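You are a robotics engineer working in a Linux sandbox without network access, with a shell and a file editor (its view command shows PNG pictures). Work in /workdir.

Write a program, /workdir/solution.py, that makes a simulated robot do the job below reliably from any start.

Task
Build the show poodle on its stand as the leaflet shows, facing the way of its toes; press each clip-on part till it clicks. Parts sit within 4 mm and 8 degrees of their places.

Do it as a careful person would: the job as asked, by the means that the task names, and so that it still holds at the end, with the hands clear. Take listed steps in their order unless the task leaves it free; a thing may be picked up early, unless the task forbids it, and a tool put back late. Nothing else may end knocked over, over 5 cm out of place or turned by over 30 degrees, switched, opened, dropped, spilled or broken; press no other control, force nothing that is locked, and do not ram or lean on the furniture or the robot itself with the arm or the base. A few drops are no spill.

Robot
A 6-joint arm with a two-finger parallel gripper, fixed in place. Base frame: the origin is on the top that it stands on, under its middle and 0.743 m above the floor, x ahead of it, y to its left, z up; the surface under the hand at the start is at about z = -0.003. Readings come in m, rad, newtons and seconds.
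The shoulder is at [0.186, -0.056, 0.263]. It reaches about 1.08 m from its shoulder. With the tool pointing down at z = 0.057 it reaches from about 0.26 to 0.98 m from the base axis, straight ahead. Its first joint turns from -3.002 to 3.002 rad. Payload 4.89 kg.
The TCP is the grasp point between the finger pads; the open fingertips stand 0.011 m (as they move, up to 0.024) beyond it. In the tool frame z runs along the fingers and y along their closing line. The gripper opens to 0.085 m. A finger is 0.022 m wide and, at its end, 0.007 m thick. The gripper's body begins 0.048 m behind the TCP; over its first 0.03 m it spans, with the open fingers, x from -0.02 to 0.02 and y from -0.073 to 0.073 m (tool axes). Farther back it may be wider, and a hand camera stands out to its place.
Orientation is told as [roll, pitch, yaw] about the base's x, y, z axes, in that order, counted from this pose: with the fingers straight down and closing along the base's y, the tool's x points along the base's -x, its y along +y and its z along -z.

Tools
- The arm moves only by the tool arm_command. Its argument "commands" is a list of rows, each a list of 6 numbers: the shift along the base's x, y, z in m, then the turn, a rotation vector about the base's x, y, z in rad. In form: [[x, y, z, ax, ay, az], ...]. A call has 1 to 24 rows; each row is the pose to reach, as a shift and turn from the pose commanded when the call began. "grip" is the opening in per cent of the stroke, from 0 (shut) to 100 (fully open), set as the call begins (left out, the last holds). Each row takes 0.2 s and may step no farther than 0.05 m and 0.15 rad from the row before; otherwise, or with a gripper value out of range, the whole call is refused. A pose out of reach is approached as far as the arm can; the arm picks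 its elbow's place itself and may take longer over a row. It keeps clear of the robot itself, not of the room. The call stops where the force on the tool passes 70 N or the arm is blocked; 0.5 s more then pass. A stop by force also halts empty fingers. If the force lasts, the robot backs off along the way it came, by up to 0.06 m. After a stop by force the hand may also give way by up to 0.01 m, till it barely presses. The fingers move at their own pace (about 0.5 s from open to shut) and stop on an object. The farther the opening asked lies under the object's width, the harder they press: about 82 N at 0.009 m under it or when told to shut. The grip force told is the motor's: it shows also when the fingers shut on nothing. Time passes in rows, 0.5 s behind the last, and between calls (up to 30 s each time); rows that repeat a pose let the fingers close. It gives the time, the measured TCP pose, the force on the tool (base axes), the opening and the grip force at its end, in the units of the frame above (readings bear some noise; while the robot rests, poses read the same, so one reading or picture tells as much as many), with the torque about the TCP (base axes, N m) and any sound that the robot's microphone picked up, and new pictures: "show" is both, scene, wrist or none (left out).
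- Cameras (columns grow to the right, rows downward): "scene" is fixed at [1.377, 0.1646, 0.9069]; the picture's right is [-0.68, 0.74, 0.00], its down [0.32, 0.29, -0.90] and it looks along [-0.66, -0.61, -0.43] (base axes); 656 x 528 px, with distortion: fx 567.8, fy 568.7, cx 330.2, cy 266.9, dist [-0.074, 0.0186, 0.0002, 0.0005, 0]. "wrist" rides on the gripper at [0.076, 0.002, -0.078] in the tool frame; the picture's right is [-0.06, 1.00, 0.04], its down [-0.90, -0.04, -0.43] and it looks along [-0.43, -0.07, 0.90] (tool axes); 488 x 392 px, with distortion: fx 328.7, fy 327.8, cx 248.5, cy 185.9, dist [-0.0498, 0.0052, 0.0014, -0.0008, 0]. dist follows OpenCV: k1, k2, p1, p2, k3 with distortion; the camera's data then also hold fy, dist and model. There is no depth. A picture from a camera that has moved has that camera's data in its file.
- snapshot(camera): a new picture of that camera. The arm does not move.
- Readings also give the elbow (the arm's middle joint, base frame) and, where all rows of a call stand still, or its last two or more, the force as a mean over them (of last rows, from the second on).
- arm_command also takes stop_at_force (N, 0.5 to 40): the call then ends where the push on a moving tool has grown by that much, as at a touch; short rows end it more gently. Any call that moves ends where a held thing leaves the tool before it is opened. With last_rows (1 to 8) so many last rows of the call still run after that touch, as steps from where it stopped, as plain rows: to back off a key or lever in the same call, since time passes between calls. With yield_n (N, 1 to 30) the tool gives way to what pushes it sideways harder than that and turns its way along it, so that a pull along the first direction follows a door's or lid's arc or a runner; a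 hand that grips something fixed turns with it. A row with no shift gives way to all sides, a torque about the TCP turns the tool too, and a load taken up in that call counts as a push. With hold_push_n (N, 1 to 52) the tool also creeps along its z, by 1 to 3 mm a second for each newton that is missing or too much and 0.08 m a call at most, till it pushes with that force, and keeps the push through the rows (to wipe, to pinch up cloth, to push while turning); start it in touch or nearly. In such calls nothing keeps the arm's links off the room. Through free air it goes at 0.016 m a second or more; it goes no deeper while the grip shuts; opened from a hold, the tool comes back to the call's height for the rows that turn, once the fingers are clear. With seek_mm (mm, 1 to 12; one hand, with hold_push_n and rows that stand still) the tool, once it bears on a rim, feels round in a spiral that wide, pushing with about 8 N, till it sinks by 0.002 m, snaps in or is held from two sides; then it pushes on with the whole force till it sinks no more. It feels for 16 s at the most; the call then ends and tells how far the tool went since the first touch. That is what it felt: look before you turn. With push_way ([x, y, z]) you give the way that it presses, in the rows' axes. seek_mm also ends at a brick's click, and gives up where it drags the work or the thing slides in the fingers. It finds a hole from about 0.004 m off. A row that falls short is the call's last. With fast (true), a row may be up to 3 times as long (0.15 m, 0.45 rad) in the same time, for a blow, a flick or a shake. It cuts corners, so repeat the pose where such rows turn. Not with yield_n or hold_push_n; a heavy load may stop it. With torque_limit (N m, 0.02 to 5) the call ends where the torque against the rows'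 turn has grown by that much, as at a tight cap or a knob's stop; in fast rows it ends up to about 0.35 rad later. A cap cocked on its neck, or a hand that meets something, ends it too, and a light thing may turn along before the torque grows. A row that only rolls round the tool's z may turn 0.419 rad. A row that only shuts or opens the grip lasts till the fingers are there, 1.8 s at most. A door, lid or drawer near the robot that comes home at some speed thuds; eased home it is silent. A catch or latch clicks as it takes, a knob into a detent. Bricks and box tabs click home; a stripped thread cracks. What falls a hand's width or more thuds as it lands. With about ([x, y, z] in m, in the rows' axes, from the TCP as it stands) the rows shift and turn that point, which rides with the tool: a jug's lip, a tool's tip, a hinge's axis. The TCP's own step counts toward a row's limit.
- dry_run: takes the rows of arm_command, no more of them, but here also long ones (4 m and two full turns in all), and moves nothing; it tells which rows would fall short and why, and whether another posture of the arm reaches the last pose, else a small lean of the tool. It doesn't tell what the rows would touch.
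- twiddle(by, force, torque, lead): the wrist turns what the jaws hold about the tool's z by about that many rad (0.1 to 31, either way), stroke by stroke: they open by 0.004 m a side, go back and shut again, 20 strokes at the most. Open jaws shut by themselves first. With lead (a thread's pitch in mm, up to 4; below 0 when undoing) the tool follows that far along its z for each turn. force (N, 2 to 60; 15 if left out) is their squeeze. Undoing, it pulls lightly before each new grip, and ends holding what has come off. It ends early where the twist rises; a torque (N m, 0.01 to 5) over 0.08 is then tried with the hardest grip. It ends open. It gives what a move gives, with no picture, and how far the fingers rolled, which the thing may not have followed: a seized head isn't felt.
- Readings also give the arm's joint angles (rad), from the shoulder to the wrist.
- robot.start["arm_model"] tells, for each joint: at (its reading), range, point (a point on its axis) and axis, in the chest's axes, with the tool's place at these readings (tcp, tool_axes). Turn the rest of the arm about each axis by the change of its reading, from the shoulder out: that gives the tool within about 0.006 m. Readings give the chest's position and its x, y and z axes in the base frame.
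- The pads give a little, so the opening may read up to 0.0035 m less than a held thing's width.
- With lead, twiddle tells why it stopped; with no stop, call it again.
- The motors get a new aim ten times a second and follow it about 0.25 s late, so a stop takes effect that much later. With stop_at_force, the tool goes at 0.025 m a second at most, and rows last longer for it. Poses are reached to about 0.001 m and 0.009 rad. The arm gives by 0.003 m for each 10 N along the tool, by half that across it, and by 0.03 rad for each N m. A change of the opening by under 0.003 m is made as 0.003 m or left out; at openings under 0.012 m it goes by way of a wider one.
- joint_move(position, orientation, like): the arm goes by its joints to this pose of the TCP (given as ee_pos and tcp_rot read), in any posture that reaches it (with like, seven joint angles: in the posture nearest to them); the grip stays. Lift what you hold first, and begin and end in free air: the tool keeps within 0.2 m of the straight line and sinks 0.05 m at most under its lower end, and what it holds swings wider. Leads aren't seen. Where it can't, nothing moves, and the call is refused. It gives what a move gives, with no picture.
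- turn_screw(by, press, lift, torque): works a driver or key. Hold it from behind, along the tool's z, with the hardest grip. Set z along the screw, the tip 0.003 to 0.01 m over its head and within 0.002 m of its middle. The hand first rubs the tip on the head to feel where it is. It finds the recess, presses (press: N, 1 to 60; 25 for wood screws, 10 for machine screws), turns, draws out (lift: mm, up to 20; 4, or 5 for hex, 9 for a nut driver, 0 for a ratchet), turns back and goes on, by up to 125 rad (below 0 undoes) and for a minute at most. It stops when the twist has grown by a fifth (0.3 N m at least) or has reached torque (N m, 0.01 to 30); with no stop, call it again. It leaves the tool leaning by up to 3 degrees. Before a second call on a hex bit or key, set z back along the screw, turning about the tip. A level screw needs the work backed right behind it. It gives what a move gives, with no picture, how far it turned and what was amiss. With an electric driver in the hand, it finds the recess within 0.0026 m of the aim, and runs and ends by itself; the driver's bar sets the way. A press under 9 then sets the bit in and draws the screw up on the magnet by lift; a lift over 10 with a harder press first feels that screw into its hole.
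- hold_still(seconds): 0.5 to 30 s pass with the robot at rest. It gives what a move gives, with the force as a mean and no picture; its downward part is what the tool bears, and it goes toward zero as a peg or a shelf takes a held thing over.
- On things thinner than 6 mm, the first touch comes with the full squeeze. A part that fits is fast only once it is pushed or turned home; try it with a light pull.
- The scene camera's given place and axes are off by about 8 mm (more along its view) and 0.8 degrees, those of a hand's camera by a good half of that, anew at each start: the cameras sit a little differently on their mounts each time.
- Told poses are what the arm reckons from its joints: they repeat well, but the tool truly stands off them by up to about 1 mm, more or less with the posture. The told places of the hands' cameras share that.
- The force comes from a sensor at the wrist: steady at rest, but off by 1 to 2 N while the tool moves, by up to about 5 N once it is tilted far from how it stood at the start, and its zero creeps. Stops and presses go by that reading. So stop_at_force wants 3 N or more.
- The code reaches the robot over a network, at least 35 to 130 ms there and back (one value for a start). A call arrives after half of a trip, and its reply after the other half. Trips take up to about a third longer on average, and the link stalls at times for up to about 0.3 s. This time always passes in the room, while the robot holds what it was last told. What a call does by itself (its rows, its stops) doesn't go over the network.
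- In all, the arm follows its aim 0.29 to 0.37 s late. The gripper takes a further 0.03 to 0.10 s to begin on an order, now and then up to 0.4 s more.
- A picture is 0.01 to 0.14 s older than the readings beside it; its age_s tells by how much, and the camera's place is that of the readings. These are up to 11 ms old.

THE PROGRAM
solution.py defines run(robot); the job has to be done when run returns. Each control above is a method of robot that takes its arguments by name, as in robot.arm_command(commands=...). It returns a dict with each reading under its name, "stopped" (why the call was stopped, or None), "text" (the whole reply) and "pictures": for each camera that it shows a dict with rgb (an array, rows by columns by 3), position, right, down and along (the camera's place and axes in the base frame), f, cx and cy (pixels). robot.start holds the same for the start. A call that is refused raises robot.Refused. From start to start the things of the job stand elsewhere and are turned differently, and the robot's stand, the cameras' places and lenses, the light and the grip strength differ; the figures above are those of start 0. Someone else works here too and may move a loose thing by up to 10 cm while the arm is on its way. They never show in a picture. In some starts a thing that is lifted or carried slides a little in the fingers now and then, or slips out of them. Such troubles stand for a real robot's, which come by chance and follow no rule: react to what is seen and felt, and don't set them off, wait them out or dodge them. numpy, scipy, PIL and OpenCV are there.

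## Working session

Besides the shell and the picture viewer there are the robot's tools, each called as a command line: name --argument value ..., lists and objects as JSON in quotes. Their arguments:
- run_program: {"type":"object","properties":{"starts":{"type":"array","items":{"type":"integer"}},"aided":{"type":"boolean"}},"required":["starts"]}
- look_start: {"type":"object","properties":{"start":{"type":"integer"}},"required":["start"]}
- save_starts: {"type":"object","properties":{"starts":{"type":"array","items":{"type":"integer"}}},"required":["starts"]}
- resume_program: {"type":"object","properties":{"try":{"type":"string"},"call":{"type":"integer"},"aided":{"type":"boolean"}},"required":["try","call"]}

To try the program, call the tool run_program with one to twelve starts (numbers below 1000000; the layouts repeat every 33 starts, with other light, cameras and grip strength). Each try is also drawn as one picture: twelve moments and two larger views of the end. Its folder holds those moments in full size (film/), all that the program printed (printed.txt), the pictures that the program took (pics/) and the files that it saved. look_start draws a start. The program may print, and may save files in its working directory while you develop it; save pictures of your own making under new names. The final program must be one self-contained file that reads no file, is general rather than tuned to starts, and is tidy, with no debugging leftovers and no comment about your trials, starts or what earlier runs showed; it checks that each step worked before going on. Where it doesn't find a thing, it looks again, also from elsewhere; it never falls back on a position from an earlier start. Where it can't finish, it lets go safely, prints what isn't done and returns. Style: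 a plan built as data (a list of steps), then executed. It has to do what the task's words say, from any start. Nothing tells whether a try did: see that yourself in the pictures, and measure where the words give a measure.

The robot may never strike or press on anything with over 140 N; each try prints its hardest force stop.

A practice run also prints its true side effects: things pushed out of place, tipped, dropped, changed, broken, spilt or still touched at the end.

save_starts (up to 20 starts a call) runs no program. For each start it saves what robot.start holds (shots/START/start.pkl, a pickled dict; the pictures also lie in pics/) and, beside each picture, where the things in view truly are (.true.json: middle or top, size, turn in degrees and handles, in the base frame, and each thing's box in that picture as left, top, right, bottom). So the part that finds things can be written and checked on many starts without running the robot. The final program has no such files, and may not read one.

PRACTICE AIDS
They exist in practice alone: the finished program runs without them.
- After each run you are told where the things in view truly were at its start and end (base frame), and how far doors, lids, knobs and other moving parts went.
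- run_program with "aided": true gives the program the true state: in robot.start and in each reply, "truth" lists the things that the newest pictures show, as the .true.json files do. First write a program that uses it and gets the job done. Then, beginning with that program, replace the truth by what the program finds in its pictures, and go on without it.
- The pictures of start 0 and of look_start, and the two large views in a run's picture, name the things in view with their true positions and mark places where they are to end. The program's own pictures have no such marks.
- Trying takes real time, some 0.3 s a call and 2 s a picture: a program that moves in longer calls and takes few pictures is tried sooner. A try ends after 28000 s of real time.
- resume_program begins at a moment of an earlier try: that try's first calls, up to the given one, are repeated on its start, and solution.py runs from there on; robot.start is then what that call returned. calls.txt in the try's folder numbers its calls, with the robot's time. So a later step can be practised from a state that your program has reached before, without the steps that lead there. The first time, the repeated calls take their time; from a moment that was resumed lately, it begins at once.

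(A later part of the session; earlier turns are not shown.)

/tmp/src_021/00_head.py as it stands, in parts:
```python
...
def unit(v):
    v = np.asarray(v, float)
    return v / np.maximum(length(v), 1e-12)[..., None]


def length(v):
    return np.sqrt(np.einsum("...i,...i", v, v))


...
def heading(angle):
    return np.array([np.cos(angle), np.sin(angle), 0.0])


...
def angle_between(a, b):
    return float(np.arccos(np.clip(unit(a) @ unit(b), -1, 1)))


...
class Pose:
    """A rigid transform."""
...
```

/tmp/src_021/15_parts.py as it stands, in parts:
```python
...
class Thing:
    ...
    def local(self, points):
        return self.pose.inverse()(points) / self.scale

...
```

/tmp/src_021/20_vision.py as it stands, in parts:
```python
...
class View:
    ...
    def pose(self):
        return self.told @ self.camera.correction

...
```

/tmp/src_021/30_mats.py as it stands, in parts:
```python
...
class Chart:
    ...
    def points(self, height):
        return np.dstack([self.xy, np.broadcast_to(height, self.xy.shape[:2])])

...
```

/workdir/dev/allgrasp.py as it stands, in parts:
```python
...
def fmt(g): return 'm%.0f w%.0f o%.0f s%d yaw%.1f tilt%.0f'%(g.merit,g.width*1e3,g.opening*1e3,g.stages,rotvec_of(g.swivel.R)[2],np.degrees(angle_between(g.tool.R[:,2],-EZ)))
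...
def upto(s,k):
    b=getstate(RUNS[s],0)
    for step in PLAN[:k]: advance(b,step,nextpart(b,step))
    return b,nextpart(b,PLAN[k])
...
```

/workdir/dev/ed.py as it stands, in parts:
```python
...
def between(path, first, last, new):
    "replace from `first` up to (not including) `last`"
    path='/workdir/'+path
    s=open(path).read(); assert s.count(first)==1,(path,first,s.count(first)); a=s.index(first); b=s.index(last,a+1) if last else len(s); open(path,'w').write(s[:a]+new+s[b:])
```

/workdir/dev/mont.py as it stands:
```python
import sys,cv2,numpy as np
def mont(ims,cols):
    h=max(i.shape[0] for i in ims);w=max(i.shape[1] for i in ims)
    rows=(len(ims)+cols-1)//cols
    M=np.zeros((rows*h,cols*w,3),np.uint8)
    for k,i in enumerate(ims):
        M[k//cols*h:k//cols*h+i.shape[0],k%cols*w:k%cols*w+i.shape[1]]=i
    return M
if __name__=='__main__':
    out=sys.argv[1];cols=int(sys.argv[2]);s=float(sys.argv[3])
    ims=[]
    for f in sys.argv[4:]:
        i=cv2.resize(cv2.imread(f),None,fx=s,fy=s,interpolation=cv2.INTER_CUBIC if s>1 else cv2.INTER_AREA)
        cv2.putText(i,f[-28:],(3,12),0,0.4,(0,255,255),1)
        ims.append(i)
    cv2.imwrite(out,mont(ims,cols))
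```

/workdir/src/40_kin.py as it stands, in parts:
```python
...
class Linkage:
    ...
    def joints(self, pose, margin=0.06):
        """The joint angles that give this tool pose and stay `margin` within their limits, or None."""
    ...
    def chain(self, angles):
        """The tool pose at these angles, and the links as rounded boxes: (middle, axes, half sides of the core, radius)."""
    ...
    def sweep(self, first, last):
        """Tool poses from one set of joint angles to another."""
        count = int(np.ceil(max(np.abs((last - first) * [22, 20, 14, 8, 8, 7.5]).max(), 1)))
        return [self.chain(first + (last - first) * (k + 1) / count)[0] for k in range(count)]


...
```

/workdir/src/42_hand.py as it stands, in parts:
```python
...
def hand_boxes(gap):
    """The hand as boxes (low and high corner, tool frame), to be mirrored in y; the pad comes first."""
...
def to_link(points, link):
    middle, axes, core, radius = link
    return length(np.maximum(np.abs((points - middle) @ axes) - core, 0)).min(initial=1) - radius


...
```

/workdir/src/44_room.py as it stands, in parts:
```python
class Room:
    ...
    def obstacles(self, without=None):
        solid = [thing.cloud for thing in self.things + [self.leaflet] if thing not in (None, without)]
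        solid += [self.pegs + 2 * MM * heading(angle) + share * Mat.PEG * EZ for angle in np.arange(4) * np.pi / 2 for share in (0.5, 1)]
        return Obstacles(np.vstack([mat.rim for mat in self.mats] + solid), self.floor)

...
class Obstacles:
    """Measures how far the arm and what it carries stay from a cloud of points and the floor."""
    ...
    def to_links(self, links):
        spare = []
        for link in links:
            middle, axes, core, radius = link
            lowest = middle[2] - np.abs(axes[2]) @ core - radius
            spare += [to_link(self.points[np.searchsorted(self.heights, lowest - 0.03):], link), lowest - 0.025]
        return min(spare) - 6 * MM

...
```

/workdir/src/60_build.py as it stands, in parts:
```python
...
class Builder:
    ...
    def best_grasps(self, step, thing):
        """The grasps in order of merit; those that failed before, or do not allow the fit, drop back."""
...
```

```bash
cd /workdir && cat src/32_find.py && cat dev/allgrasp.py dev/show.py dev/hooks.py dev/debug.py
```

```text
def seen_values(views, points, image_of):
    """For each view, its image's values at these points; NaN where it does not see them."""
    pixels = [view.project(points) for view in views]
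    return np.array([np.where(view.sees(at), sample(image_of(view), at), np.nan) for view, at in zip(views, pixels)])


def ranked(values, share):
    """The value that this share of the seeing views lie under; 0 where fewer than two see."""
    count = np.isfinite(values).sum(0)
    rank = (share * count).astype(int).clip(0, len(values) - 1)
    return np.where(count >= 2, np.take_along_axis(np.sort(values, 0), rank[None], 0)[0], 0)


def solidity(views, points, doubters):
    """How surely each point lies within something of the parts' warm colours; this share of the views may deny it."""
    return ranked(seen_values(views, points, lambda view: view.warm), doubters).astype(np.float32)


def balance_white(views, middles):
    """Takes the bench round the mats as the camera's white."""
    ring = np.array([middle + reach * heading(angle) for middle in middles for reach in (0.2, 0.23)
                     for angle in np.arange(0, 6.28, 0.05)])
    colours = np.vstack([sample(view.rgb, view.project(ring))[view.sees(view.project(ring))] for view in views]) + 1
    colours = colours[colours.sum(1) > np.percentile(colours.sum(1), 35)]
    views[0].camera.white = np.median(colours / colours.mean(1, keepdims=True), axis=0)
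    for view in views:
        view.develop()


class Mat:
    """A felt mat with a raised rim."""

    FELT, RIM, RIM_WIDTH, PEG = 8.3 * MM, 12.5 * MM, 5 * MM, 12 * MM

    def __init__(self, views, middle, bench):
        chart = Chart(middle, 0.28, 1.5 * MM)
        cold = seen_values(views, chart.points(bench + self.RIM), lambda view: -view.warmth)
        felt = cv2.morphologyEx((ranked(cold, 0.5) > 0.075).astype(np.uint8), cv2.MORPH_OPEN, chart.disc(4 * MM))
        labels, count = ndimage.label(felt)
        sizes = ndimage.sum(length(chart.xy - middle[:2]) < 0.15, labels, np.arange(1, count + 1))
        if not count or sizes.max() * chart.cell ** 2 < 0.015:
            raise Trouble("a mat is not where it seemed to be")
        centre, sides, angle = cv2.minAreaRect(chart.xy[labels == 1 + sizes.argmax()].astype(np.float32))
        self.pose = Pose([*centre, bench], turn(EZ * np.radians(angle)))
        self.half = np.array(sides) / 2

    def beyond(self, points):
        """How far the points lie outside the felt."""
        return (np.abs(self.pose.inverse()(points)[..., :2]) - self.half).max(-1)

    @cached_property
    def rim(self):
        points = Chart(self.pose.p, 0.25, 2 * MM).points(self.pose.p[2] + self.RIM)
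        points = points[np.abs(self.beyond(points) - self.RIM_WIDTH / 2) <= self.RIM_WIDTH / 2]
        return np.vstack([points, points[::2] - 5 * MM * EZ])

    def pegs(self, views, things):
        """The feet of the small wooden pegs that stand on the felt."""
        chart = Chart(self.pose.p, 0.21, 1.2 * MM)
        points = chart.points(self.pose.p[2] + self.FELT + self.PEG / 2)
        warmth = seen_values(views, points, lambda view: np.where(view.uncovered(things, 2), view.warmth, np.float32("nan")))
        inside = (self.beyond(points) < -7 * MM) & (np.isfinite(warmth).sum(0) >= 2)
        if not inside.any():
            return np.zeros((0, 3))
        warmth = ranked(warmth, 0.22)
        score = np.where(inside, warmth - 0.35 * np.median(warmth[inside]), -1)
        return np.reshape([points[cell] - self.PEG / 2 * EZ for cell in chart.peaks(score, 6 * MM, 0, 60)], (-1, 3))


def find_leaflet(views, bench):
    """The leaflet on its easel, as a wedge, from the print that matches between pictures."""
    sift, points = cv2.SIFT_create(contrastThreshold=0.02), []
    marks = [sift.detectAndCompute(cv2.normalize(view.planes[..., 0], None, 0, 255, cv2.NORM_MINMAX, cv2.CV_8U), view.clear)
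             for view in views]
    for (one, (keys, codes)), (two, (other_keys, other_codes)) in itertools.combinations(zip(views, marks), 2):
        base = two.pose.p - one.pose.p
        if not 0.06 < length(base) < 0.35 or min(len(keys), len(other_keys)) < 10:
            continue
        for best, second in cv2.BFMatcher().knnMatch(codes, other_codes, k=2):
            if best.distance < 0.75 * second.distance:
                rays = np.c_[one.rays(keys[best.queryIdx].pt), -two.rays(other_keys[best.trainIdx].pt)]
                depths = np.linalg.lstsq(rays, base, rcond=None)[0]
                if length(rays @ depths - base) < 4 * MM and 0.1 < depths.min() and depths.max() < 0.8:
                    points.append(one.pose.p + depths[0] * rays[:, 0])
    points = np.array([point for point in points if 0.015 < point[2] - bench < 0.4])
    random, members = np.random.default_rng(0), []
    for _ in range(600 if len(points) > 30 else 0):
        a, b, c = points[random.choice(len(points), 3, replace=False)]
        normal = unit(np.cross(b - a, c - a))
        close = points[(np.abs((points - a) @ normal) < 4 * MM) & (points[:, 2] > bench + 0.04)]
        if 0.1 < abs(normal[2]) < 0.8 and len(close) > len(members):
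            members = close
    if len(members) < 30:
        raise Trouble("the leaflet was not found")
    middle = members.mean(0)
    normal = np.linalg.svd(members - middle, full_matrices=False)[2][2]
    normal *= np.sign(normal[2])
    along = unit(np.cross(EZ, normal))
    up = np.cross(normal, along)
    spread = np.sort((members - middle) @ along)[[2, -3]]
    half = max(215 + max(404 - np.ptp(spread) / MM, 0) / 2, np.ptp(spread) / MM / 2 + 10)
    foot = middle + along * spread.mean() - up * (middle[2] - bench) / up[2]
    top = 310 * np.array([length(up[:2]), up[2]])
    section = np.vstack([np.linspace((-5, 0), top - (5, 0), 12), np.linspace((top[0] + 40, 0), top + (8, 0), 12)])
    wedge = Piece([(x, y, z) for x in np.linspace(-half, half, 16) for y, z in section], "steel")
    return Thing(Kind("leaflet", [wedge]), Pose(foot, np.c_[along, np.cross(EZ, along), EZ]))


def rest_poses(kind, scale):
    """The kind's ways of lying on the level z = 0, each as a list of things turned about z."""
    for lean in kind.leans:
        count = 1 if kind.jaws is None and lean % 180 == 0 else 24 if kind.radius < 0.06 else 48
        things = []
        for yaw in np.arange(count) * 2 * np.pi / count:
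            thing = Thing(kind, Pose(R=turn(yaw * EZ) @ turn(np.radians(lean) * EX)), scale)
            thing.nudge(-np.r_[thing.centre[:2], thing.world(kind.points)[:, 2].min()])
            things.append(thing)
        yield things


def footprint(thing, chart):
    """A filter that answers to the thing's coloured outline, seen from above."""
    half = int((thing.kind.radius * thing.scale + 0.01) / chart.cell)
    mask = np.zeros((2 * half + 1,) * 2, np.uint8)
    for piece in thing.pieces:
        if piece.colour not in ("steel", "post", "plate"):
            corners = cv2.convexHull(((thing.world(piece.points)[:, :2] / chart.cell + half) * 16).astype(np.int32))
            cv2.fillConvexPoly(mask, corners, int(piece.colour != "bore" or piece.radius < 6 * MM), shift=4)
    around = cv2.dilate(mask, chart.disc(7 * MM)) - cv2.dilate(mask, chart.disc(2 * MM))
    return (mask / mask.sum() - 0.7 * around / around.sum()).astype(np.float32)


def colour_match(thing, views, others):
    """How well the colours just inside the outline suit the thing (0 to 1)."""
    colours = []
    for view in views:
        points, normals, names = outline(thing, view, others)
        chosen = np.isin(names, ("pink", "yellow", "red"))
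        colours.append(sample(view.planes, view.project(thing.world(points[chosen])) - 2 * normals[chosen]))
    light, warm, yellow = np.vstack(colours).T
    if len(light) < 12:
        return 0.0
    warmth, hue = warm / (light + 10), np.median(yellow) / max(np.median(warm), 1)
    ramp = {"pink": (0.45, 0.2), "yellow": (-0.08, 0.16), "red": (0.0, -0.2), "plate": (0.45, 0.2)}[thing.kind.colour]
    suits = np.clip((hue - ramp[0]) / (ramp[1] - ramp[0]), 0, 1)
    return np.mean(warmth > 0.05) * (0.78 + 0.22 * suits)


def likeness(thing, views, others=()):
    views = [view for view in views if thing.shows_in(view)]
    return agreement(thing, views, others) * colour_match(thing, views, others) if views else 0.0


def best_views(views, point, count=4):
    seeing = [view for view in views if view.sees(view.project(point[None]))[0]]
    return sorted(seeing, key=lambda view: length(view.pose.p - point))[:count]


def candidates(kind, scale, views, chart, floor, others=(), tries=5):
    """Fitted guesses of where things of this kind lie on the chart, as (likeness, thing)."""
    found = []
    for things in rest_poses(kind, scale):
        main = next(piece for piece in kind.pieces if piece.colour != "plate")
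        solid = solidity(views, chart.points(floor + things[0].world(main.centre)[2]), 0.5 if kind is STAND else 0.22)
        scores = np.array([cv2.filter2D(solid, -1, footprint(thing, chart), borderType=cv2.BORDER_CONSTANT) for thing in things])
        for cell in chart.peaks(scores.max(0), 0.008, 0.4, tries):
            best = scores[(slice(None), *cell)].argmax()
            for index in {best, (best + len(things) // 2) % len(things)}:
                thing = things[index].at(things[index].pose.shifted(chart.points(floor)[cell]))
                near = best_views(views, thing.centre)
                if len(near) >= 2:
                    reach = max(6 * MM * near[0].focal[0] / length(near[0].pose.p - thing.centre), 4)
                    adjust([thing], near, ties(4 * MM, 0.1), others, (reach, 0.7 * reach, 2.5, 2))
                    found.append((likeness(thing, near, others), thing))
    return best_first(found)


def dark_spot(thing, view, others):
    """The pixel of a dark hole that the picture shows within the thing's outline, or None."""
    nearer = [other for other in others if length(other.centre - view.pose.p) < length(thing.centre - view.pose.p)]
    inside = (1 - view.uncovered([thing])) & view.uncovered(nearer, 2) & cv2.erode(view.clear, None, iterations=3)
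    size = 2 * int(4.5 * MM * view.focal[0] / length(view.pose.p - thing.centre)) + 1
    light = view.planes[..., 0] * inside
    filled = cv2.morphologyEx(light, cv2.MORPH_CLOSE, cv2.getStructuringElement(cv2.MORPH_ELLIPSE, (size, size)))
    depth = (filled - light) / (filled + 10) * cv2.erode(inside, None, iterations=2)
    if depth.max() < 0.3:
        return None
    labels = ndimage.label(depth > depth.max() / 2)[0]
    return np.argwhere(labels == labels.flat[depth.argmax()]).mean(0)[::-1]


def turned_to(thing, axis):
    """The thing, turned about its grip point to have this axis."""
    R = swing(thing.axis, axis) @ thing.pose.R
    return thing.at(Pose(thing.world(thing.kind.grip * EZ) - thing.kind.grip * thing.scale * R[:, 2], R))


def by_its_bore(thing, views, others):
    """Guesses for a bead, as (likeness, thing), that have its bore where the pictures show it; none if they don't."""
    middle, ways = thing.world(thing.kind.grip * EZ), []
    for view in views:
        pixel = dark_spot(thing, view, others)
        if pixel is not None:
            ray = view.rays(pixel)
            aside = np.cross(ray, np.cross(view.pose.p - middle, ray))
            ways.append(ray * np.sqrt(max(length(middle - thing.pose.p) ** 2 - aside @ aside, 0)) - aside)
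    if not ways:
        return []
    guesses = [turned_to(thing, axis) for axis in (sum(ways), thing.axis * np.sign(sum(ways) @ thing.axis))]
    for guess in guesses:
        adjust([guess], views, ties(4 * MM, 0.2), others, (8, 5, 3, 2))
    return [(likeness(guess, views, others), guess) for guess in guesses]


def clash(a, b):
    """Whether two things claim the same room."""
    if length(a.centre - b.centre) > a.kind.radius + b.kind.radius:
        return False
    return max(a.contains(b.cloud, 1 * MM).mean(), b.contains(a.cloud, 1 * MM).mean()) > 0.15


__name__='x'; exec(open('/workdir/dev/show.py').read())
cv2.setNumThreads(1)
RUNS={}
for d in sorted(glob.glob('/workdir/runs/0[12]*/state0.pkl')): r=d.split('/')[-2]; RUNS[int(r.split('start')[1])]=r
def fmt(g): return 'm%.0f w%.0f o%.0f s%d yaw%.1f tilt%.0f'%(g.merit,g.width*1e3,g.opening*1e3,g.stages,rotvec_of(g.swivel.R)[2],np.degrees(angle_between(g.tool.R[:,2],-EZ)))
def advance(b,step,t):
    if t: b.room.loose.remove(t)
    b.room.built.append(Thing(step.kind,b.room.seat(step),b.room.scale))
def nextpart(b,step): return min([t for t in b.room.loose if t.kind is step.kind],key=b.awkwardness,default=None)
def upto(s,k):
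    b=getstate(RUNS[s],0)
    for step in PLAN[:k]: advance(b,step,nextpart(b,step))
    return b,nextpart(b,PLAN[k])
if sys.argv[0].endswith('allgrasp.py'):
  for s in sorted(RUNS)[int(sys.argv[1])::2]:
    b=getstate(RUNS[s],0)
    for k,step in enumerate(PLAN):
        t=nextpart(b,step)
        if t is None: print(s,k,'MISSING',flush=True)
        else:
            g=next(b.best_grasps(step,t),None)
            if g is None or g.merit<-15 or not np.allclose(g.swivel.R,np.eye(3)): print(s,k,t.kind.name,(t.centre*1e3).round(),'leaf',(b.room.leaflet.local(t.centre)[:2]*1e3).round(),'tilt %.0f'%np.degrees(angle_between(t.axis,EZ)),fmt(g) if g else None,flush=True)
        advance(b,step,t)
# usage: show.py RUN out.png  spec...   spec: N (call number: whole picture with all outlines) or Nc (crop on the thing fitted after it)
exec(open('/workdir/dev/load.py').read())
KINDS={k.name:k for k in list(globals().values()) if isinstance(k,Kind)}
def undump(d): return Thing(KINDS[d[0]],Pose(d[1],d[2]),d[3])
def getrun(run,only=None):
    pics,fits=pickle.load(open(f'/workdir/runs/{run}/log.pkl','rb')); s=pickle.load(open(f'/workdir/runs/{run}/state0.pkl','rb')) if os.path.exists(f'/workdir/runs/{run}/state0.pkl') else pickle.load(open(sorted(glob.glob(f'/workdir/runs/{run}/state*.pkl'))[0],'rb'))
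    cam=Camera(); cam.correction,cam.white=Pose(*s['cam'][:2]),s['cam'][2]
    V={}
    for p in pics:
        if p['cam']!='wrist' or (only is not None and p['n'] not in only): continue
        v=View(p['pic'],cam); r=p['reading']; v.tool=Pose(r['ee_pos'],Rotation.from_euler('xyz',r['tcp_rot']).as_matrix()@TOOL_DOWN); v.add_screen(fingers(v.tool,min(r['finger_gap'],STROKE))); v.truth=p['truth']; v.who=p['who']; v.n=p['n']; V[p['n']]=v
    return V,fits
class Fake:
    Refused=Exception
    def __init__(s,start): s.start=start
    def snapshot(s,**k): return s.start
    def dry_run(s,**k): return {}
def getstate(run,k):
    s=pickle.load(open(f'/workdir/runs/{run}/state{k}.pkl','rb')); b=Builder(Fake(s['start'])); b.arm.reading=s['reading']; b.arm.mount=Pose(*s['mount'])
    r = b.room; r.bench, r.scale, r.pegs = s['bench'], s['scale'], s['pegs']
    for p, R, h in s['mats']:
        m = Mat.__new__(Mat); m.pose, m.half = Pose(p, R), h; r.mats.append(m)
    r.leaflet = Thing(Kind('leaflet', [Piece(s['leaf'][0] / MM, 'steel')]), Pose(*s['leaf'][1:]))
    r.built, r.loose = [undump(d) for d in s['built']], [undump(d) for d in s['loose']]
    b.arm.camera.correction, b.arm.camera.white = Pose(*s['cam'][:2]), s['cam'][2]
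    return b
def whole(v,things,pegs=(),k=1.5):
    im=cv2.resize((255*(v.rgb.clip(0,255)/255)**.8)[...,::-1].astype(np.uint8),None,fx=k,fy=k,interpolation=cv2.INTER_CUBIC)
    f=lambda p:tuple(int(round(x*16)) for x in (p+.5)*k-.5)
    for t in things:
        if t.shows_in(v):
            for p in v.project(t.world(outline(t,v,things,4)[0])): cv2.circle(im,f(p),10,(255,60,0),-1,16,4)
    if len(pegs):
        P=v.project(pegs)
        for p in P[v.holds(P)]: cv2.circle(im,f(p),10,(0,0,255),-1,16,4)
    cv2.putText(im,str(v.n),(3,14),0,.5,(0,255,255)); return im
if __name__=='__main__':
    V,fits=getrun(sys.argv[1],[int(a.rstrip('cr')) for a in sys.argv[3:]]); ims=[]
    for a in sys.argv[3:]:
        n=int(a.rstrip('cr')); f=next((f for f in fits if f[0]>=n and f[1]!='survey'),fits[-1]); t=undump(f[2]); o=[undump(d) for d in f[3]]
        ims.append(crop(t,V[n],o,label=f'{n} {f[1]} {t.kind.name}') if a[-1]=='c' else whole(V[n],[] if a[-1]=='r' else [t]+o))
    cols=4 if ims[0].shape[1]==320 else 2
    h=max(i.shape[0] for i in ims);w=max(i.shape[1] for i in ims);cols=min(cols,len(ims));M=np.zeros((h*-(-len(ims)//cols),w*cols,3),np.uint8)
    for j,i in enumerate(ims): M[j//cols*h:j//cols*h+i.shape[0],j%cols*w:j%cols*w+i.shape[1]]=i
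    cv2.imwrite(sys.argv[2],M)
def holding(run,k,n):
    "builder in the state of step k, holding the load measured at call n"
    pics,fits=pickle.load(open(f'/workdir/runs/{run}/log.pkl','rb')); b=getstate(run,k); arm=b.arm
    f=[f for f in fits if f[1]=='load' and f[0]>=n][0]; arm.reading=[p for p in pics if p['n']==f[0]][0]['reading']
    t=undump(f[2]); arm.load=t.at(arm.pose.inverse()@t.pose); b.room.loose=[undump(d) for d in f[3]][len(b.room.built):]
    return b
def tour(run):
    pics,fits=pickle.load(open(f'/workdir/runs/{run}/log.pkl','rb')); cam=Camera(); V=[]; T={}
    for p in pics:
        if p['who'][-2]=='from_above':
            v=View(p['pic'],cam); r=p['reading']; v.tool=Pose(r['ee_pos'],Rotation.from_euler('xyz',r['tcp_rot']).as_matrix()@TOOL_DOWN); v.add_screen(fingers(v.tool,.085)); V.append(v)
            for u in p['truth'] or []: T[u['name']]=u
    return V,T
def _survey(self, c, r, w):
    a = self.arm; st = self.room.built[0]
    L('SURVEY scale %.4f bench %.1f' % (self.room.scale, self.room.bench * 1e3), 'corr', a.camera.correction.p * 1e3, np.degrees(rotvec_of(a.camera.correction.R)).round(2).tolist(), len(self.room.loose), 'parts', len(self.room.pegs), 'pegs')
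    for t in self.room.things: L('   s', t.kind.name, t.centre * 1e3, 'tilt %.0f' % tilt(t), terr(t)); note('survey', t)
wrap(Lookout, 'survey', None, _survey)
def _measure(self, c, r, t):
    L(' measure', t.kind.name, t.centre * 1e3, 'moved', (t.centre - c) * 1e3, 'tilt %.0f' % tilt(t), terr(t), 'like %.2f views %d' % (likeness(t, r, self.room.things), len(r)) if r else 'GONE'); note('measure', t)
wrap(Lookout, 'measure', lambda self, t: t.centre, _measure)
def _load(self, c, r, v, *a, **k):
    t = self.arm.load
    L(' load d', (t.centre - c.centre) * 1e3, 'base d', (t.pose.p - c.pose.p) * 1e3, 'rot', np.degrees(rotvec_of(t.pose.R @ c.pose.R.T)), 'slant %.1f' % np.degrees(angle_between(t.axis, -EZ)), 'agree %.2f' % agreement(self.arm.held, [v]), terr(self.arm.held)); note('load', self.arm.held)
wrap(Lookout, 'measure_load', lambda self, v, *a, **k: self.arm.load.at(self.arm.load.pose), _load)
def _model(self, c, r, v, o=()):
    t = self.room.built[0]
    L(' model d', (t.pose.p - c.p) * 1e3, 'yaw %.2f' % np.degrees(rotvec_of(t.pose.R @ c.R.T))[2], 'agree %.2f' % agreement(Group(self.room.built), v, o), r, terr(t), *(("headyaw %.1f" % np.degrees(bearing(self.room.head[0].pose.R[:, 0])), [u["yaw"] for u in self.arm.robot.truth if "head" in u["name"]]) if self.room.head else ())); note('model', t)
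wrap(Lookout, 'measure_model', lambda self, *a: self.room.built[0].pose, _model)
def _seated(self, c, r, t, step):
    P = [self.room.seat(step)]
    L(' seated', t.kind.name, 'd', (t.pose.p - P[0].p) * 1e3, 'rot', np.degrees(rotvec_of(t.pose.R @ P[0].R.T)), terr(t), '' if r else 'NOT SEEN'); note('seated', t)
wrap(Lookout, 'measure_seated', None, _seated)
wrap(Builder, 'close_on', lambda self, t, g, goal: L(' grasp w%.1f o%.1f m%.1f tilt%.0f slant%.0f' % (g.width * 1e3, g.opening * 1e3, g.merit, np.degrees(angle_between(g.tool.R[:, 2], -EZ)), np.degrees(angle_between(g.tool.R[:, 2], -t.axis))), g.stages), lambda self, c, r, *a: L('  gap %.1f/%.0f' % (self.arm.gap * 1e3, self.arm.reading['grasp_force']), r))
_g = grasps
def grasps(t, arm, *a):
    t0 = time.process_time(); r = _g(t, arm, *a)
    if len(r) < 10: L(' GRASPS', len(r))
    return r
for _n in ('set_down', 'fit', 'let_go', 'recover', 'thread', 'press_on', 'straighten_head', 'shove'): wrap(Builder, _n, lambda self, *a, _n=_n, **k: L(' ' + _n))
wrap(Lookout, 'search', lambda self, *a: L(' SEARCH', a[0].name, a[1][0] * 1e3, len(a[1])))
wrap(Builder, 'tool_for', None, lambda self, c, r, s: L(' home', r.p * 1e3))
_ti = Trouble.__init__
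def _tr(self, *a): Exception.__init__(self, *a); L(' TROUBLE', *a)
Trouble.__init__ = _tr


# ======== development wrapper (not part of the final program) ========
import pickle, time, sys, traceback, os
np.set_printoptions(precision=1, suppress=True, linewidth=200)
cv2.setNumThreads(1)
class Spy:
    def __init__(s, robot, start=None, n=0):
        s.r, s.start, s.Refused, s.n, s.truth, s.pics, s.t = robot, start or robot.start, robot.Refused, n, robot.start.get('truth') or [], [], 0
        s.f = open('trace.txt', 'w')
    def log(s, *a): print(*a, file=s.f, flush=True)
    def __getattr__(s, name):
        def call(**k):
            if s.n > 2100: raise KeyboardInterrupt('too many calls')
            r = getattr(s.r, name)(**k); s.n += 1
            if r.get('truth'): s.truth = r['truth']
            if name == 'snapshot':
                a = getattr(B[0], 'arm', None) if B else None
                s.pics.append(dict(n=s.n, cam=k['camera'], pic=r['pictures'][k['camera']], truth=r.get('truth'), reading={x: y for x, y in (a.reading if a else s.start).items() if x != 'pictures'}, who=[f.name for f in traceback.extract_stack()[-7:-1]]))
                s.log(f'  #{s.n} pic', s.pics[-1]['who'][-2])
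            elif name == 'dry_run':
                if 'would fall short' in r: s.log(f'  #{s.n} dry', r['text'][:130])
            else:
                s.t = r['t']
                extra = {x: y for x, y in r.items() if x not in ('text', 't', 'ee_pos', 'tcp_rot', 'contact_force', 'torque', 'finger_gap', 'grasp_force', 'joint angles', 'elbow', 'chest position', 'chest axes', 'truth', 'pictures') and not x.startswith(('joints allow', 'stopped in', 'mean force')) and y is not None}
                if 'changed by as much' in str(extra.get('stopped')): extra['stopped'] = extra['stopped'][11:17] + 'force'
                s.log(f'  #{s.n} t{r["t"]:.0f}', len(k.get('commands', [])), np.array(k['commands'][-1][:3]) * 1e3 if 'commands' in k else name, {x: round(y, 1) if isinstance(y, float) else y for x, y in k.items() if x != 'commands'} or '', '->', np.array(r['ee_pos']) * 1e3, 'F', r['contact_force'], 'gap %.1f/%.0f' % (r['finger_gap'] * 1e3, r['grasp_force']), extra or '')
            return r
        return call
B = []; FITS = []
def dump(t): return (t.kind.name, t.pose.p, t.pose.R, t.scale)
def terr(t):
    c = [u for u in B[0].arm.robot.truth if t.kind.name.replace('pompom', 'pompon').replace('tail', 'poodle tail') in u['name']]
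    if not c: return ''
    u = min(c, key=lambda u: length(t.centre - u['centre']))
    return f'err {(t.centre - u["centre"]) * 1e3} truetilt {u["tilt"]}'
def tilt(t): return np.degrees(angle_between(t.axis, EZ))
def note(tag, t):
    a = B[0].arm; FITS.append((a.robot.n, tag, dump(t), [dump(o) for o in a.room.things if o is not t], a.camera.correction.p, a.camera.correction.R))
def wrap(cls, name, before=None, after=None):
    if not hasattr(cls, name): return
    f = getattr(cls, name)
    def g(self, *a, **k):
        c = before(self, *a, **k) if before else None
        r = f(self, *a, **k)
        if after: after(self, c, r, *a, **k)
        return r
    setattr(cls, name, g)
def L(*a): B[0].arm.robot.log(*a)
exec(HOOKS)
def save_state(b, k):
    r = b.room
    pickle.dump(dict(n=b.arm.robot.n, start={x: y for x, y in b.arm.robot.start.items()}, bench=r.bench, scale=r.scale, pegs=r.pegs, mats=[(m.pose.p, m.pose.R, m.half) for m in r.mats], leaf=(r.leaflet.kind.points, r.leaflet.pose.p, r.leaflet.pose.R),
                     built=[dump(t) for t in r.built], loose=[dump(t) for t in r.loose], cam=(b.arm.camera.correction.p, b.arm.camera.correction.R, b.arm.camera.white), mount=(b.arm.mount.p, b.arm.mount.R), reading={x: y for x, y in b.arm.reading.items() if x != 'pictures'}), open(f'state{k}.pkl', 'wb'))
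KINDS = {k.name: k for k in list(globals().values()) if isinstance(k, Kind)}
def undump(d): return Thing(KINDS[d[0]], Pose(d[1], turn(rotvec_of(d[2]))), d[3])
def load_state(b, s):
    r = b.room; r.bench, r.scale, r.pegs = s['bench'], s['scale'], s['pegs'] if RESUME[0] > '013' else s['pegs'][:80:8] - [.002, 0, .006]
    for p, R, h in s['mats']:
        m = Mat.__new__(Mat); m.pose, m.half = Pose(p, R), h; r.mats.append(m)
    r.leaflet = Thing(Kind('leaflet', [Piece(s['leaf'][0] / MM, 'steel')]), Pose(*s['leaf'][1:]))
    r.built, r.loose = [undump(d) for d in s['built']], [undump(d) for d in s['loose']]
    b.arm.camera.correction, b.arm.camera.white = Pose(*s['cam'][:2]), s['cam'][2]
real_run = run
def run(robot):
    s = pickle.load(open(f'/workdir/runs/{RESUME[0]}/state{RESUME[1]}.pkl', 'rb')) if RESUME else None
    spy = Spy(robot, {**s['start'], **{x: y for x, y in s['reading'].items()}} if s else None, s['n'] if s else 0)
    wrap(Builder, '__init__', lambda self, r: B.append(self))
    first = RESUME[1] if RESUME else 0
    all_steps = list(PLAN)
    _sv = Lookout.survey
    Lookout.survey = (lambda self, w: load_state(B[0], s)) if s else (lambda self, w: _sv(self, [x.kind for x in all_steps]))
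    def pre(self, step):
        k = all_steps.index(step); save_state(self, k); L(f'STEP {k} {step.kind.name} call {spy.n} t {spy.t:.0f} cpu {time.process_time():.0f}')
    wrap(Builder, 'carry_out', pre)
    _co = Builder.carry_out
    Builder.carry_out = lambda self, step: _co(self, step) if first <= PLAN.index(step) < LAST else None
    if LAST < 18: Builder.inspect = lambda self: ['cut short']
    wrap(Builder, 'inspect', lambda self: (save_state(self, 18), L(f'STEP 18 inspect call {spy.n}')), lambda self, c, r: [L('   f', t.kind.name, self.room.built[0].local(t.pose.p) * 1e3, 'tilt %.1f' % tilt(t), terr(t)) for t in self.room.built])
    def bark(*a): raise KeyboardInterrupt('cpu watchdog')
    try:
        import signal; signal.signal(signal.SIGVTALRM, bark); signal.setitimer(signal.ITIMER_VIRTUAL, 1100)
    except Exception as e: L('no watchdog', e)
    try:
        real_run(spy)
    except BaseException:
        L(traceback.format_exc()); print(traceback.format_exc()[-500:])
    finally:
        try: save_state(B[0], 'end')
        except Exception: L(traceback.format_exc())
        L(f'END call {spy.n} t {spy.t:.0f} cpu {time.process_time():.0f}')
        pickle.dump((spy.pics, FITS), open('log.pkl', 'wb'))
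```

```bash
cd /workdir && cat /tmp/l5.py; cat /tmp/m1.py; ls runs; cat src/30_mats.py
```

```text
__name__='x'; exec(open('/workdir/dev/show.py').read())
import time
EV=[('021_start25',4,270,None),('021_start25',4,270,[408,-842.5,36]),('021_start6',7,885,[520.5,-668,103.8]),('021_start8',14,904,[405.6,-319.4,27.2]),('021_start32',6,406,None)]
for run,k,n,pos in EV:
    b=getstate(run,k); pics,fits=pickle.load(open(f'/workdir/runs/{run}/log.pkl','rb'))
    b.arm.reading=[p for p in pics if p['n']==n][0]['reading']; tool=b.arm.pose
    if pos is not None: tool=Pose(np.array(pos)*MM,tool.R)
    ob=b.room.obstacles(); links=b.arm.linkage.chain(b.arm.linkage.joints(tool,0))[1]
    t=time.time()
    for _ in range(100): b.arm.clearance(tool,.05,ob)
    t1=time.time()
    for _ in range(100): ob.to_links(links)
    print(run,[round(to_link(ob.points,l)*1e3,1) for l in links],len(ob.points),(t1-t)*10,(time.time()-t1)*10)
for run in ('021_start3','021_start2','021_start8','021_start5'):
    b=getstate(run,0); pics,fits=pickle.load(open(f'/workdir/runs/{run}/log.pkl','rb')); d=[]
    for p in pics:
        b.arm.reading=p['reading']; d.append((round(to_forearm(b.arm.pose,b.arm.linkage.chain(b.arm.joints)[1])*1e3),p['n']))
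    print(run,sorted(d)[:8])
__name__='x'; exec(open('/workdir/dev/show.py').read())
for run,k,P in (('021_start6',6,(449,-699,3)),('021_start25',4,(416,-851,10)),('021_start25',4,(410,-714,10)),('021_start32',6,(120,-774,10))):
    b=getstate(run,k); L=b.room.leaflet; ob=Obstacles(L.cloud,b.room.floor); Q=L.kind.points; top=Q[Q[:,2]>Q[:,2].max()-1e-6]
    print(run,P,'top edge',L.world(top[top[:,0].argmin()])*1e3,L.world(top[top[:,0].argmax()])*1e3)
    print('rows: wrist toward +y .. -y ; cols: wrist toward -x .. +x (deg -60..60 step 5)')
    for ty in range(60,-61,-5):
        s=''
        for tx in range(-60,61,5):
            v=np.radians([tx,ty,0]); t=length(v); z=-(np.cos(t)*EZ+np.sin(t)*unit(v)); R=swing(-EZ,z)@TOOL_DOWN
            j=b.arm.linkage.joints(Pose(np.array(P)*MM-z*0.016,R))
            if j is None: s+=' '; continue
            d=[to_link(ob.points,l)-0.006 for l in b.arm.linkage.chain(j)[1]]
            s+='.' if min(d)>0 else str(np.argmin(d))
        print('%4d'%ty,s[:12]+'|'+s[12]+'|'+s[13:])
004_start0
005_start0
006_start0
007_start2
007_start25
007_start28
007_start4
007_start7
007_start9
008_start0
009_start0
009_start1
010_start0
011_start0
012_start0
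013_start0
014_start0
015_start0
016_start0
017_start0
018_start1
018_start2
018_start4
018_start7
019_start1
019_start2
019_start25
019_start28
019_start29
019_start3
019_start32
019_start4
019_start7
019_start9
020_start1
021_start2
021_start25
021_start3
021_start32
021_start4
021_start5
021_start6
021_start7
021_start8
021_start9
022_start7
023_start10
023_start11
023_start12
023_start14
023_start15
023_start16
023_start17
023_start18
023_start19
024_start20
024_start21
024_start22
024_start23
024_start24
024_start26
024_start27
024_start30
024_start31
025_start25
026_start8
# --------------------------------------------------------------------------- finding things

class Chart:
    """A square, level grid of cells round a centre."""

    def __init__(self, centre, radius, cell):
        self.cell = cell
        line = np.arange(-radius, radius, cell)
        self.xy = np.dstack(np.meshgrid(line + centre[0], line + centre[1]))

    def points(self, height):
        return np.dstack([self.xy, np.broadcast_to(height, self.xy.shape[:2])])

    def disc(self, radius):
        size = 2 * int(round(radius / self.cell)) + 1
        return cv2.getStructuringElement(cv2.MORPH_ELLIPSE, (size, size))

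    def mean(self, values, kernel):
        return cv2.filter2D(values.astype(np.float32), -1, kernel / kernel.sum(), borderType=cv2.BORDER_CONSTANT)

    def peaks(self, score, apart, floor, count):
        """The highest local maxima, as (row, column)."""
        top = ndimage.maximum_filter(score, 2 * int(apart / self.cell) + 1)
        cells = np.argwhere((score == top) & (score > floor))
        return sorted(map(tuple, cells), key=lambda cell: -score[cell])[:count]


def spot_mats(views):
    """The rough middles of the two green mats, or None."""
    chart = Chart((0, 0), 1.3, 0.01)
    points = chart.points(0.0)
    score = np.zeros(points.shape[:2], np.float32)
    inner, ring = chart.disc(0.12), chart.disc(0.24) - np.pad(chart.disc(0.19), 5)
    for view in views:
        pixels = view.project(points)
        seen = view.holds(pixels)
        colour = np.log(sample(cv2.GaussianBlur(view.rgb, (0, 0), 1), pixels) + 8)
        light = colour.mean(2)
        near = seen & (length(chart.xy) < 0.9)
        if near.sum() < 500:
            continue
        colour -= np.median(colour[near & (light >= np.percentile(light[near], 85))], axis=0)
        red, green, blue = np.moveaxis(colour, 2, 0)
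        felt = seen & (green - red > 0.11) & (green - blue > -0.04) & (green < -0.15) & (blue > red)
        bench = seen & (colour.mean(2) > -0.4) & ~felt
        merit = (chart.mean(felt, inner) - chart.mean(felt, ring)) * np.minimum(chart.mean(bench, ring) / 0.35, 1)
        score = np.maximum(score, cv2.GaussianBlur(merit, (0, 0), 3))
    score[(length(chart.xy) < 0.25) | (length(chart.xy) > 1.05)] = 0
    pairs = [pair for pair in itertools.combinations(chart.peaks(score, 0.15, 0.2, 5), 2)
             if 0.45 < length(chart.xy[pair[0]] - chart.xy[pair[1]]) < 0.8]
    if not pairs:
        return None
    return sorted((points[cell] for cell in max(pairs, key=lambda pair: score[pair[0]] * score[pair[1]])), key=length)
```

```bash
cd /workdir && cat dev/ed.py && python3 - <<'E'
exec(open('/workdir/dev/ed.py').read())
between('src/40_kin.py','    def chain(self, angles):','    def sweep(self','''    def chain(self, angles):
        """The tool pose at these angles, and the links as capsules: (one end, the other end, radius)."""
        pan, lift, elbow, bend, cant, roll = angles
        out, side = heading(pan), heading(pan + np.pi / 2)
        pitch = lift + elbow + np.pi / 2 - bend
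        upper, fore, link, drop = (np.sin(a) * out + np.cos(a) * EZ for a in (lift, lift + elbow, pitch, pitch + np.pi / 2))
        knee = self.base + self.UPPER * upper
        wrist = knee + self.FORE * fore
        corner, hinge = wrist + self.SIDE * side, knee + 0.138 * side
        centre = corner + self.WRIST * link
        z = np.sin(cant) * drop + np.cos(cant) * side
        x = -np.cos(roll) * link - np.sin(roll) * np.cross(z, link)
        links = [(self.base + 0.138 * side, hinge, 0.055), (knee, wrist, 0.056), (hinge, hinge, 0.086), (wrist, wrist, 0.068),
                 (wrist, corner, 0.048), (corner, centre, 0.048), (centre, centre + 0.11 * z, 0.048)]
        return Pose(centre + self.TOOL * z, np.c_[x, np.cross(z, x), z]), links

''')
between('src/42_hand.py','def to_link(','def to_forearm','''def to_link(points, link):
    first, last, radius = link
    way = unit(last - first)
    along = np.clip((points - first) @ way, 0, length(last - first))
    return length(points - first - along[:, None] * way).min(initial=1) - radius


''')
between('src/44_room.py','    def to_links(','    def to_load','''    def to_links(self, links):
        spare = []
        for link in links:
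            lowest = min(link[0][2], link[1][2]) - link[2]
            spare += [to_link(self.points[np.searchsorted(self.heights, lowest - 0.03):], link), lowest - 0.025]
        return min(spare) - 6 * MM

''')
E
cat dev/load.py; python3 /tmp/l5.py
cat > dev/hard.py <<'E'
exec(open('/workdir/dev/allgrasp.py').read())
HARD=[(6,6),(10,4),(14,4),(14,5),(14,7),(25,4),(25,5),(15,4),(17,5),(3,7),(23,6),(30,7),(2,14),(20,13),(11,14),(32,14),(22,14),(21,2),(29,3),(32,6),(32,7)]
if sys.argv[0].endswith('hard.py'):
  for s,k in HARD[int(sys.argv[1])::2]:
    b,t=upto(s,k); g=next(b.best_grasps(PLAN[k],t),None)
    print(s,k,t.kind.name,(t.centre*1e3).round(),'leaf',(b.room.leaflet.local(t.centre)[:2]*1e3).round(),'tilt %.0f'%np.degrees(angle_between(t.axis,EZ)),fmt(g) if g else None,flush=True)
E
time (python3 dev/hard.py 0 > /tmp/h0 & python3 dev/hard.py 1 > /tmp/h1; wait); cat /tmp/h0 /tmp/h1
```

```text
def sub(path, old, new):
    path='/workdir/'+path
    s=open(path).read(); assert s.count(old)==1,(path,old,s.count(old)); open(path,'w').write(s.replace(old,new))
def between(path, first, last, new):
    "replace from `first` up to (not including) `last`"
    path='/workdir/'+path
    s=open(path).read(); assert s.count(first)==1,(path,first,s.count(first)); a=s.index(first); b=s.index(last,a+1) if last else len(s); open(path,'w').write(s[:a]+new+s[b:])
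import sys,pickle,json,glob,time,os;sys.path.insert(0,'/workdir/dev')
for f in sorted(glob.glob('/workdir/src/*.py')): exec(compile(open(f).read(),f,'exec'))
exec(open('/workdir/dev/draw.py').read())
np.set_printoptions(precision=2,suppress=True,linewidth=170)
021_start25 [np.float64(12.0), np.float64(65.9), np.float64(-2.3), np.float64(76.9), np.float64(34.1), np.float64(35.1), np.float64(118.5)] 34836 0.750737190246582 0.4130363464355469
021_start25 [np.float64(9.8), np.float64(52.9), np.float64(-8.6), np.float64(65.9), np.float64(28.7), np.float64(30.3), np.float64(93.7)] 34836 0.8005404472351074 0.4394721984863281
021_start6 [np.float64(17.2), np.float64(35.0), np.float64(-7.3), np.float64(104.5), np.float64(102.0), np.float64(107.0), np.float64(97.0)] 34151 0.8186936378479004 0.5194735527038574
021_start8 [np.float64(252.2), np.float64(10.9), np.float64(288.9), np.float64(-1.1), np.float64(18.9), np.float64(76.9), np.float64(41.1)] 33979 2.2896409034729004 1.8922948837280273
021_start32 [np.float64(17.4), np.float64(150.2), np.float64(29.5), np.float64(164.5), np.float64(74.3), np.float64(74.3), np.float64(75.0)] 34859 0.8468985557556152 0.5038309097290039
021_start3 [(-6, 979), (-6, 988), (-6, 989), (-6, 990), (-6, 991), (-6, 992), (-6, 993), (-6, 994)]
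021_start2 [(21, 234), (34, 844), (44, 695), (48, 737), (52, 925), (53, 1006), (58, 299), (71, 246)]
021_start8 [(38, 551), (40, 477), (41, 1142), (47, 312), (49, 990), (50, 640), (53, 1066), (71, 896)]
021_start5 [(39, 485), (41, 311), (45, 399), (55, 1147), (60, 474), (60, 481), (70, 530), (72, 218)]
6 6 foreleg [ 451. -696.    5.] leaf [-322.   10.] tilt 89 m-31 w17 o32 s2 yaw0.0 tilt11
14 4 hind leg [ 269. -845.    7.] leaf [-317.   10.] tilt 80 m-16 w35 o41 s2 yaw0.0 tilt25
14 7 foreleg [ 282. -908.    3.] leaf [-380.   -1.] tilt 86 m-21 w19 o29 s2 yaw0.0 tilt23
25 5 hind leg [ 410. -714.   10.] leaf [-255.   20.] tilt 82 m-7 w35 o51 s1 yaw0.0 tilt30
17 5 hind leg [ 108. -856.    9.] leaf [-355.  -30.] tilt 82 m-6 w32 o48 s1 yaw0.0 tilt26
23 6 foreleg [ 235. -743.   10.] leaf [-260.   91.] tilt 87 m-9 w22 o39 s1 yaw-0.4 tilt46
2 14 ear [ 266. -140.    4.] leaf [270.  99.] tilt 81 m-39 w25 o46 s2 yaw-0.8 tilt23
11 14 ear [ 298. -380.    6.] leaf [113. -93.] tilt 83 m-31 w24 o32 s1 yaw0.4 tilt30
22 14 ear [ 368. -304.    1.] leaf [157. -91.] tilt 87 m-12 w36 o52 s2 yaw0.0 tilt25
29 3 ankle cuff [797. 685.   6.] leaf [-529. -233.] tilt 1 m-1 w34 o50 s1 yaw0.0 tilt39
32 7 foreleg [ 310. -816.   19.] leaf [-281.  -50.] tilt 90 m-1 w23 o39 s1 yaw0.0 tilt38
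10 4 hind leg [ 321. -875.    7.] leaf [-409.  -27.] tilt 80 m-13 w34 o42 s1 yaw0.4 tilt23
14 5 hind leg [ 240. -913.    7.] leaf [-384.   41.] tilt 82 m-19 w18 o72 s2 yaw0.4 tilt11
25 4 hind leg [ 417. -851.    9.] leaf [-391.   41.] tilt 81 m-8 w35 o53 s1 yaw0.4 tilt23
15 4 hind leg [ 241. -763.   13.] leaf [-265.   30.] tilt 82 m-12 w31 o47 s2 yaw0.0 tilt30
3 7 foreleg [ 451. -850.   11.] leaf [-389.   -6.] tilt 99 m-6 w23 o39 s1 yaw0.0 tilt23
30 7 foreleg [ 639. -432.    4.] leaf [-256.   16.] tilt 88 m-14 w20 o43 s2 yaw0.4 tilt27
20 13 ear [  61. -269.   10.] leaf [265. 116.] tilt 81 None
32 14 ear [ 374. -418.   11.] leaf [122. -70.] tilt 100 m-31 w26 o35 s2 yaw-0.4 tilt25
21 2 ankle cuff [ 303. -922.   13.] leaf [-429. -179.] tilt 1 m4 w31 o47 s0 yaw0.0 tilt13
32 6 foreleg [ 150. -859.   10.] leaf [-341.  104.] tilt 88 m-7 w23 o39 s2 yaw0.0 tilt12
real	0m58.749s
user	1m35.393s
sys	0m0.118s
```

```bash
cd /workdir && grep -n "STEP 1[345]" runs/021_start2/trace.txt; awk '/STEP 13/,/STEP 15/' runs/021_start2/trace.txt | grep -v '#' | cut -c1-170 | head -50; cat > dev/plan.py <<'E'
# top view of the room: plan(b,path,centre,half,extra tools)
import matplotlib; matplotlib.use('Agg')
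E
python3 -c "import matplotlib" ; cat dev/draw.py
```

```text
851:STEP 13 ear call 695 t 1050 cpu 102
903:STEP 14 ear call 737 t 1111 cpu 107
1073:STEP 15 topknot call 886 t 1249 cpu 120
STEP 13 ear call 695 t 1050 cpu 102
 measure ear [454.8 -48.7  20.4] moved [ 0.2 -0.   0.5] tilt 0 err [-0.2  0.3  0.4] truetilt 0 like 1.00 views 2
 grasp w25.3 o41.3 m7.9 tilt0 slant0 0
  gap 22.9/59 True
 load d [-0.2  0.3  0.3] base d [-0.1  0.4  0.3] rot [-0.3  0.3  0. ] slant 0.6 agree 0.97 err [ 0.2  0.7 -0.1] truetilt 1
 fit
 load d [-0.3 -0.1  0.1] base d [-0.2 -0.   0.1] rot [-0.1  0.2  0. ] slant 0.8 agree 1.00 err [ 0.4  0.9 -0.4] truetilt 1
 model d [-0.4  0.2  0. ] yaw -0.01 agree 0.90 True err [-0.6  0.4  2.1] truetilt 0 headyaw -40.6 [-41.0]
 home [ 663.4 -367.7  262.1]
 load d [-0.5 -0.2 -0.2] base d [-0.6 -0.1 -0.2] rot [-0.2 -0.4  0. ] slant 0.8 agree 0.99 err [0.8 1.  0.2] truetilt 1
 model d [ 0.2  0.4 -0. ] yaw 0.00 agree 0.88 True err [-0.3  0.8  2.1] truetilt 0 headyaw -40.6 [-41.0]
 home [ 663.3 -367.5  261.8]
 thread
 let_go
 model d [ 0.1 -0.8  0. ] yaw 0.04 agree 0.88 True err [-0.2  0.   2.1] truetilt 0 headyaw -40.6 [-41.0]
 seated ear d [ 0.1  0.  -0.6] rot [-0.3  0.3 -1.6] err [ 0.6  0.4 -0.4] truetilt 1 
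STEP 14 ear call 737 t 1111 cpu 107
 measure ear [ 266.1 -140.5    4.4] moved [ 0.2 -0.1  0.6] tilt 83 err [0.1 0.5 0.4] truetilt 85 like 1.00 views 2
 GRASPS 9
 shove
 grasp w25.2 o35.2 m-27.6 tilt26 slant71 2
  gap 22.4/59 True
 load d [-0.1 -0.1  0.6] base d [0.  0.  0.3] rot [-0.2  0.9  0.4] slant 71.6 agree 0.96 err [ 0.3 -0.  -0.3] truetilt 85
 fit
 set_down
 load d [ 0.1  0.4 -0.2] base d [ 0.2  0.4 -0.5] rot [-0.1  0.9  0.1] slant 72.5 agree 0.99 err [0.1 0.2 0.4] truetilt 90
 let_go
 measure ear [545.8 -40.3  12.2] moved [ 0.5  1.8 -0.2] tilt 84 err [-0.2  0.7  0.2] truetilt 85 like 1.00 views 2
 grasp w25.2 o41.2 m-0.8 tilt38 slant46 1
  gap 22.1/60 True
 load d [ 0.1  0.1 -1.7] base d [-0.4  0.1 -2.3] rot [ 0.  -2.3  0. ] slant 48.4 agree 0.62 err [ 0.5 -0.3  0.9] truetilt 85
 fit
 set_down
 load d [-0.  -0.2  1.5] base d [ 0.2 -0.1  1.8] rot [-0.   0.9 -0. ] slant 47.5 agree 0.98 err [ 0.3  0.8 -0.3] truetilt 1
 home [545.2 -27.4  31.1]
 let_go
 measure ear [545.  -41.8  20.1] moved [-0.  -0.4  0.2] tilt 0 err [-0.   0.2  0.1] truetilt 0 like 1.00 views 2
 grasp w25.2 o41.2 m7.9 tilt0 slant0 0
  gap 22.1/59 True
 load d [ 0.2  0.2 -0.5] base d [-0.   0.3 -0.5] rot [-0.  -0.5  0. ] slant 1.0 agree 0.99 err [0.4 0.4 1.2] truetilt 0
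 fit
 load d [ 0.8  0.  -0.3] base d [ 0.6  0.  -0.3] rot [ 0.  -0.6 -0. ] slant 1.6 agree 0.95 err [0.5 0.5 1.5] truetilt 1
 model d [-0.2 -0.3 -0. ] yaw -0.19 agree 0.91 True err [-0.4 -0.3  2.1] truetilt 0 headyaw -40.8 [-41.0]
 home [ 608.4 -432.3  261.1]
 load d [ 0.2 -0.3 -0.5] base d [ 0.  -0.3 -0.5] rot [-0.  -0.4 -0. ] slant 2.0 agree 1.00 err [1.2 0.9 1.3] truetilt 2
 model d [-0.   0.3 -0. ] yaw -0.00 agree 0.88 True err [-0.4 -0.   2.1] truetilt 0 headyaw -40.8 [-41.0]
 home [ 608.6 -432.4  260.6]
 thread
 let_go
 model d [0.6 0.3 0. ] yaw -0.38 agree 0.81 True err [0.2 0.3 2.1] truetilt 0 headyaw -41.0 [-41.0]
from mont import mont
def crop(thing,view,others=(),size=320,reach=2.5,label='',edges=True,half=None):
    P=view.project(thing.world(np.vstack([p.points for p in thing.pieces])))
    c=(P.min(0)+P.max(0))/2;h=half or min((P.max(0)-P.min(0)).max()/2+10,260);k=size/2/h
    M=np.array([[k,0,size/2-k*c[0]],[0,k,size/2-k*c[1]]])
    im=cv2.warpAffine((255*(view.rgb.clip(0,255)/255)**.8)[...,::-1].astype(np.uint8),M,(size,size),flags=cv2.INTER_CUBIC)
    f=lambda p:tuple(int(round(x*16)) for x in (p-c)*k+size/2)
    for pa in patches(thing,view):
        if pa.piece.colour=='steel': cv2.polylines(im,[np.array([f(q) for q in pa.corners])],True,(255,255,0),1,16,4)
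    e=find_edges(thing,view,reach,others)
    for p,w,o in zip(view.project(thing.world(e.points)),e.weights,e.offsets):
        cv2.circle(im,f(p),12,(255,60,0) if w>.4 and abs(o)<1 else (0,0,255),-1,16,4)
    cv2.putText(im,label,(3,12),0,.4,(0,255,255))
    return imTraceback (most recent call last):
  File "<string>", line 1, in <module>
    import matplotlib
ModuleNotFoundError: No module named 'matplotlib'
```

```bash
cd /workdir && cat > dev/plan.py <<'E'
def plan(b,centre,half=0.35,size=520,mark=None,tool=None,gap=0.04,label=''):
    im=np.full((size,size,3),245,np.uint8); k=size/2/half
    f=lambda p:(int(size/2+(p[0]-centre[0])*k),int(size/2-(p[1]-centre[1])*k))
    for p in b.room.obstacles(mark).points[1:]:
        h=np.clip(p[2]/0.3,0,1); cv2.circle(im,f(p),1,(int(200*(1-h)),int(170*(1-h)),int(60+190*h)),-1)
    if mark:
        for p in mark.cloud: cv2.circle(im,f(p),1,(0,160,0),-1)
        cv2.circle(im,f(mark.pose.p),3,(0,0,0),-1)
    B=b.arm.linkage.base; cv2.circle(im,f(B),int(.075*k),(0,0,0),2); cv2.circle(im,f(B),int(.154*k),(150,150,150),1)
    if tool is not None:
        for a,c,r in b.arm.linkage.chain(b.arm.linkage.joints(tool,0))[1]:
            cv2.line(im,f(a),f(c),(255,0,0),2); cv2.circle(im,f(a),int(r*k),(255,120,0),1); cv2.circle(im,f(c),int(r*k),(255,120,0),1)
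        for box in hand_boxes(gap):
            for s in (1,-1):
                P=tool(box[Obstacles.CORNERS,np.arange(3)]*[1,s,1]); cv2.polylines(im,[cv2.convexHull(np.array([f(p) for p in P]))],True,(160,0,160),1)
    cv2.putText(im,label,(3,14),0,.5,(0,0,0)); return im
E
cat > /tmp/p1.py <<'E'
exec(open('/workdir/dev/allgrasp.py').read()); exec(open('/workdir/dev/plan.py').read())
ims=[]
for s,k in ((20,13),(2,14),(11,14),(32,14),(6,6),(14,4)):
    b,t=upto(s,k); g=next(b.best_grasps(PLAN[k],t),None)
    ims.append(plan(b,t.centre,0.3,mark=t,tool=g.tool if g else None,gap=g.opening if g else 0,label=f'{s}/{k} '+(fmt(g) if g else 'None')))
cv2.imwrite('/tmp/p.png',np.vstack([np.hstack(ims[:3]),np.hstack(ims[3:])]))
E
python3 /tmp/p1.py
```

```text
(no output)
```

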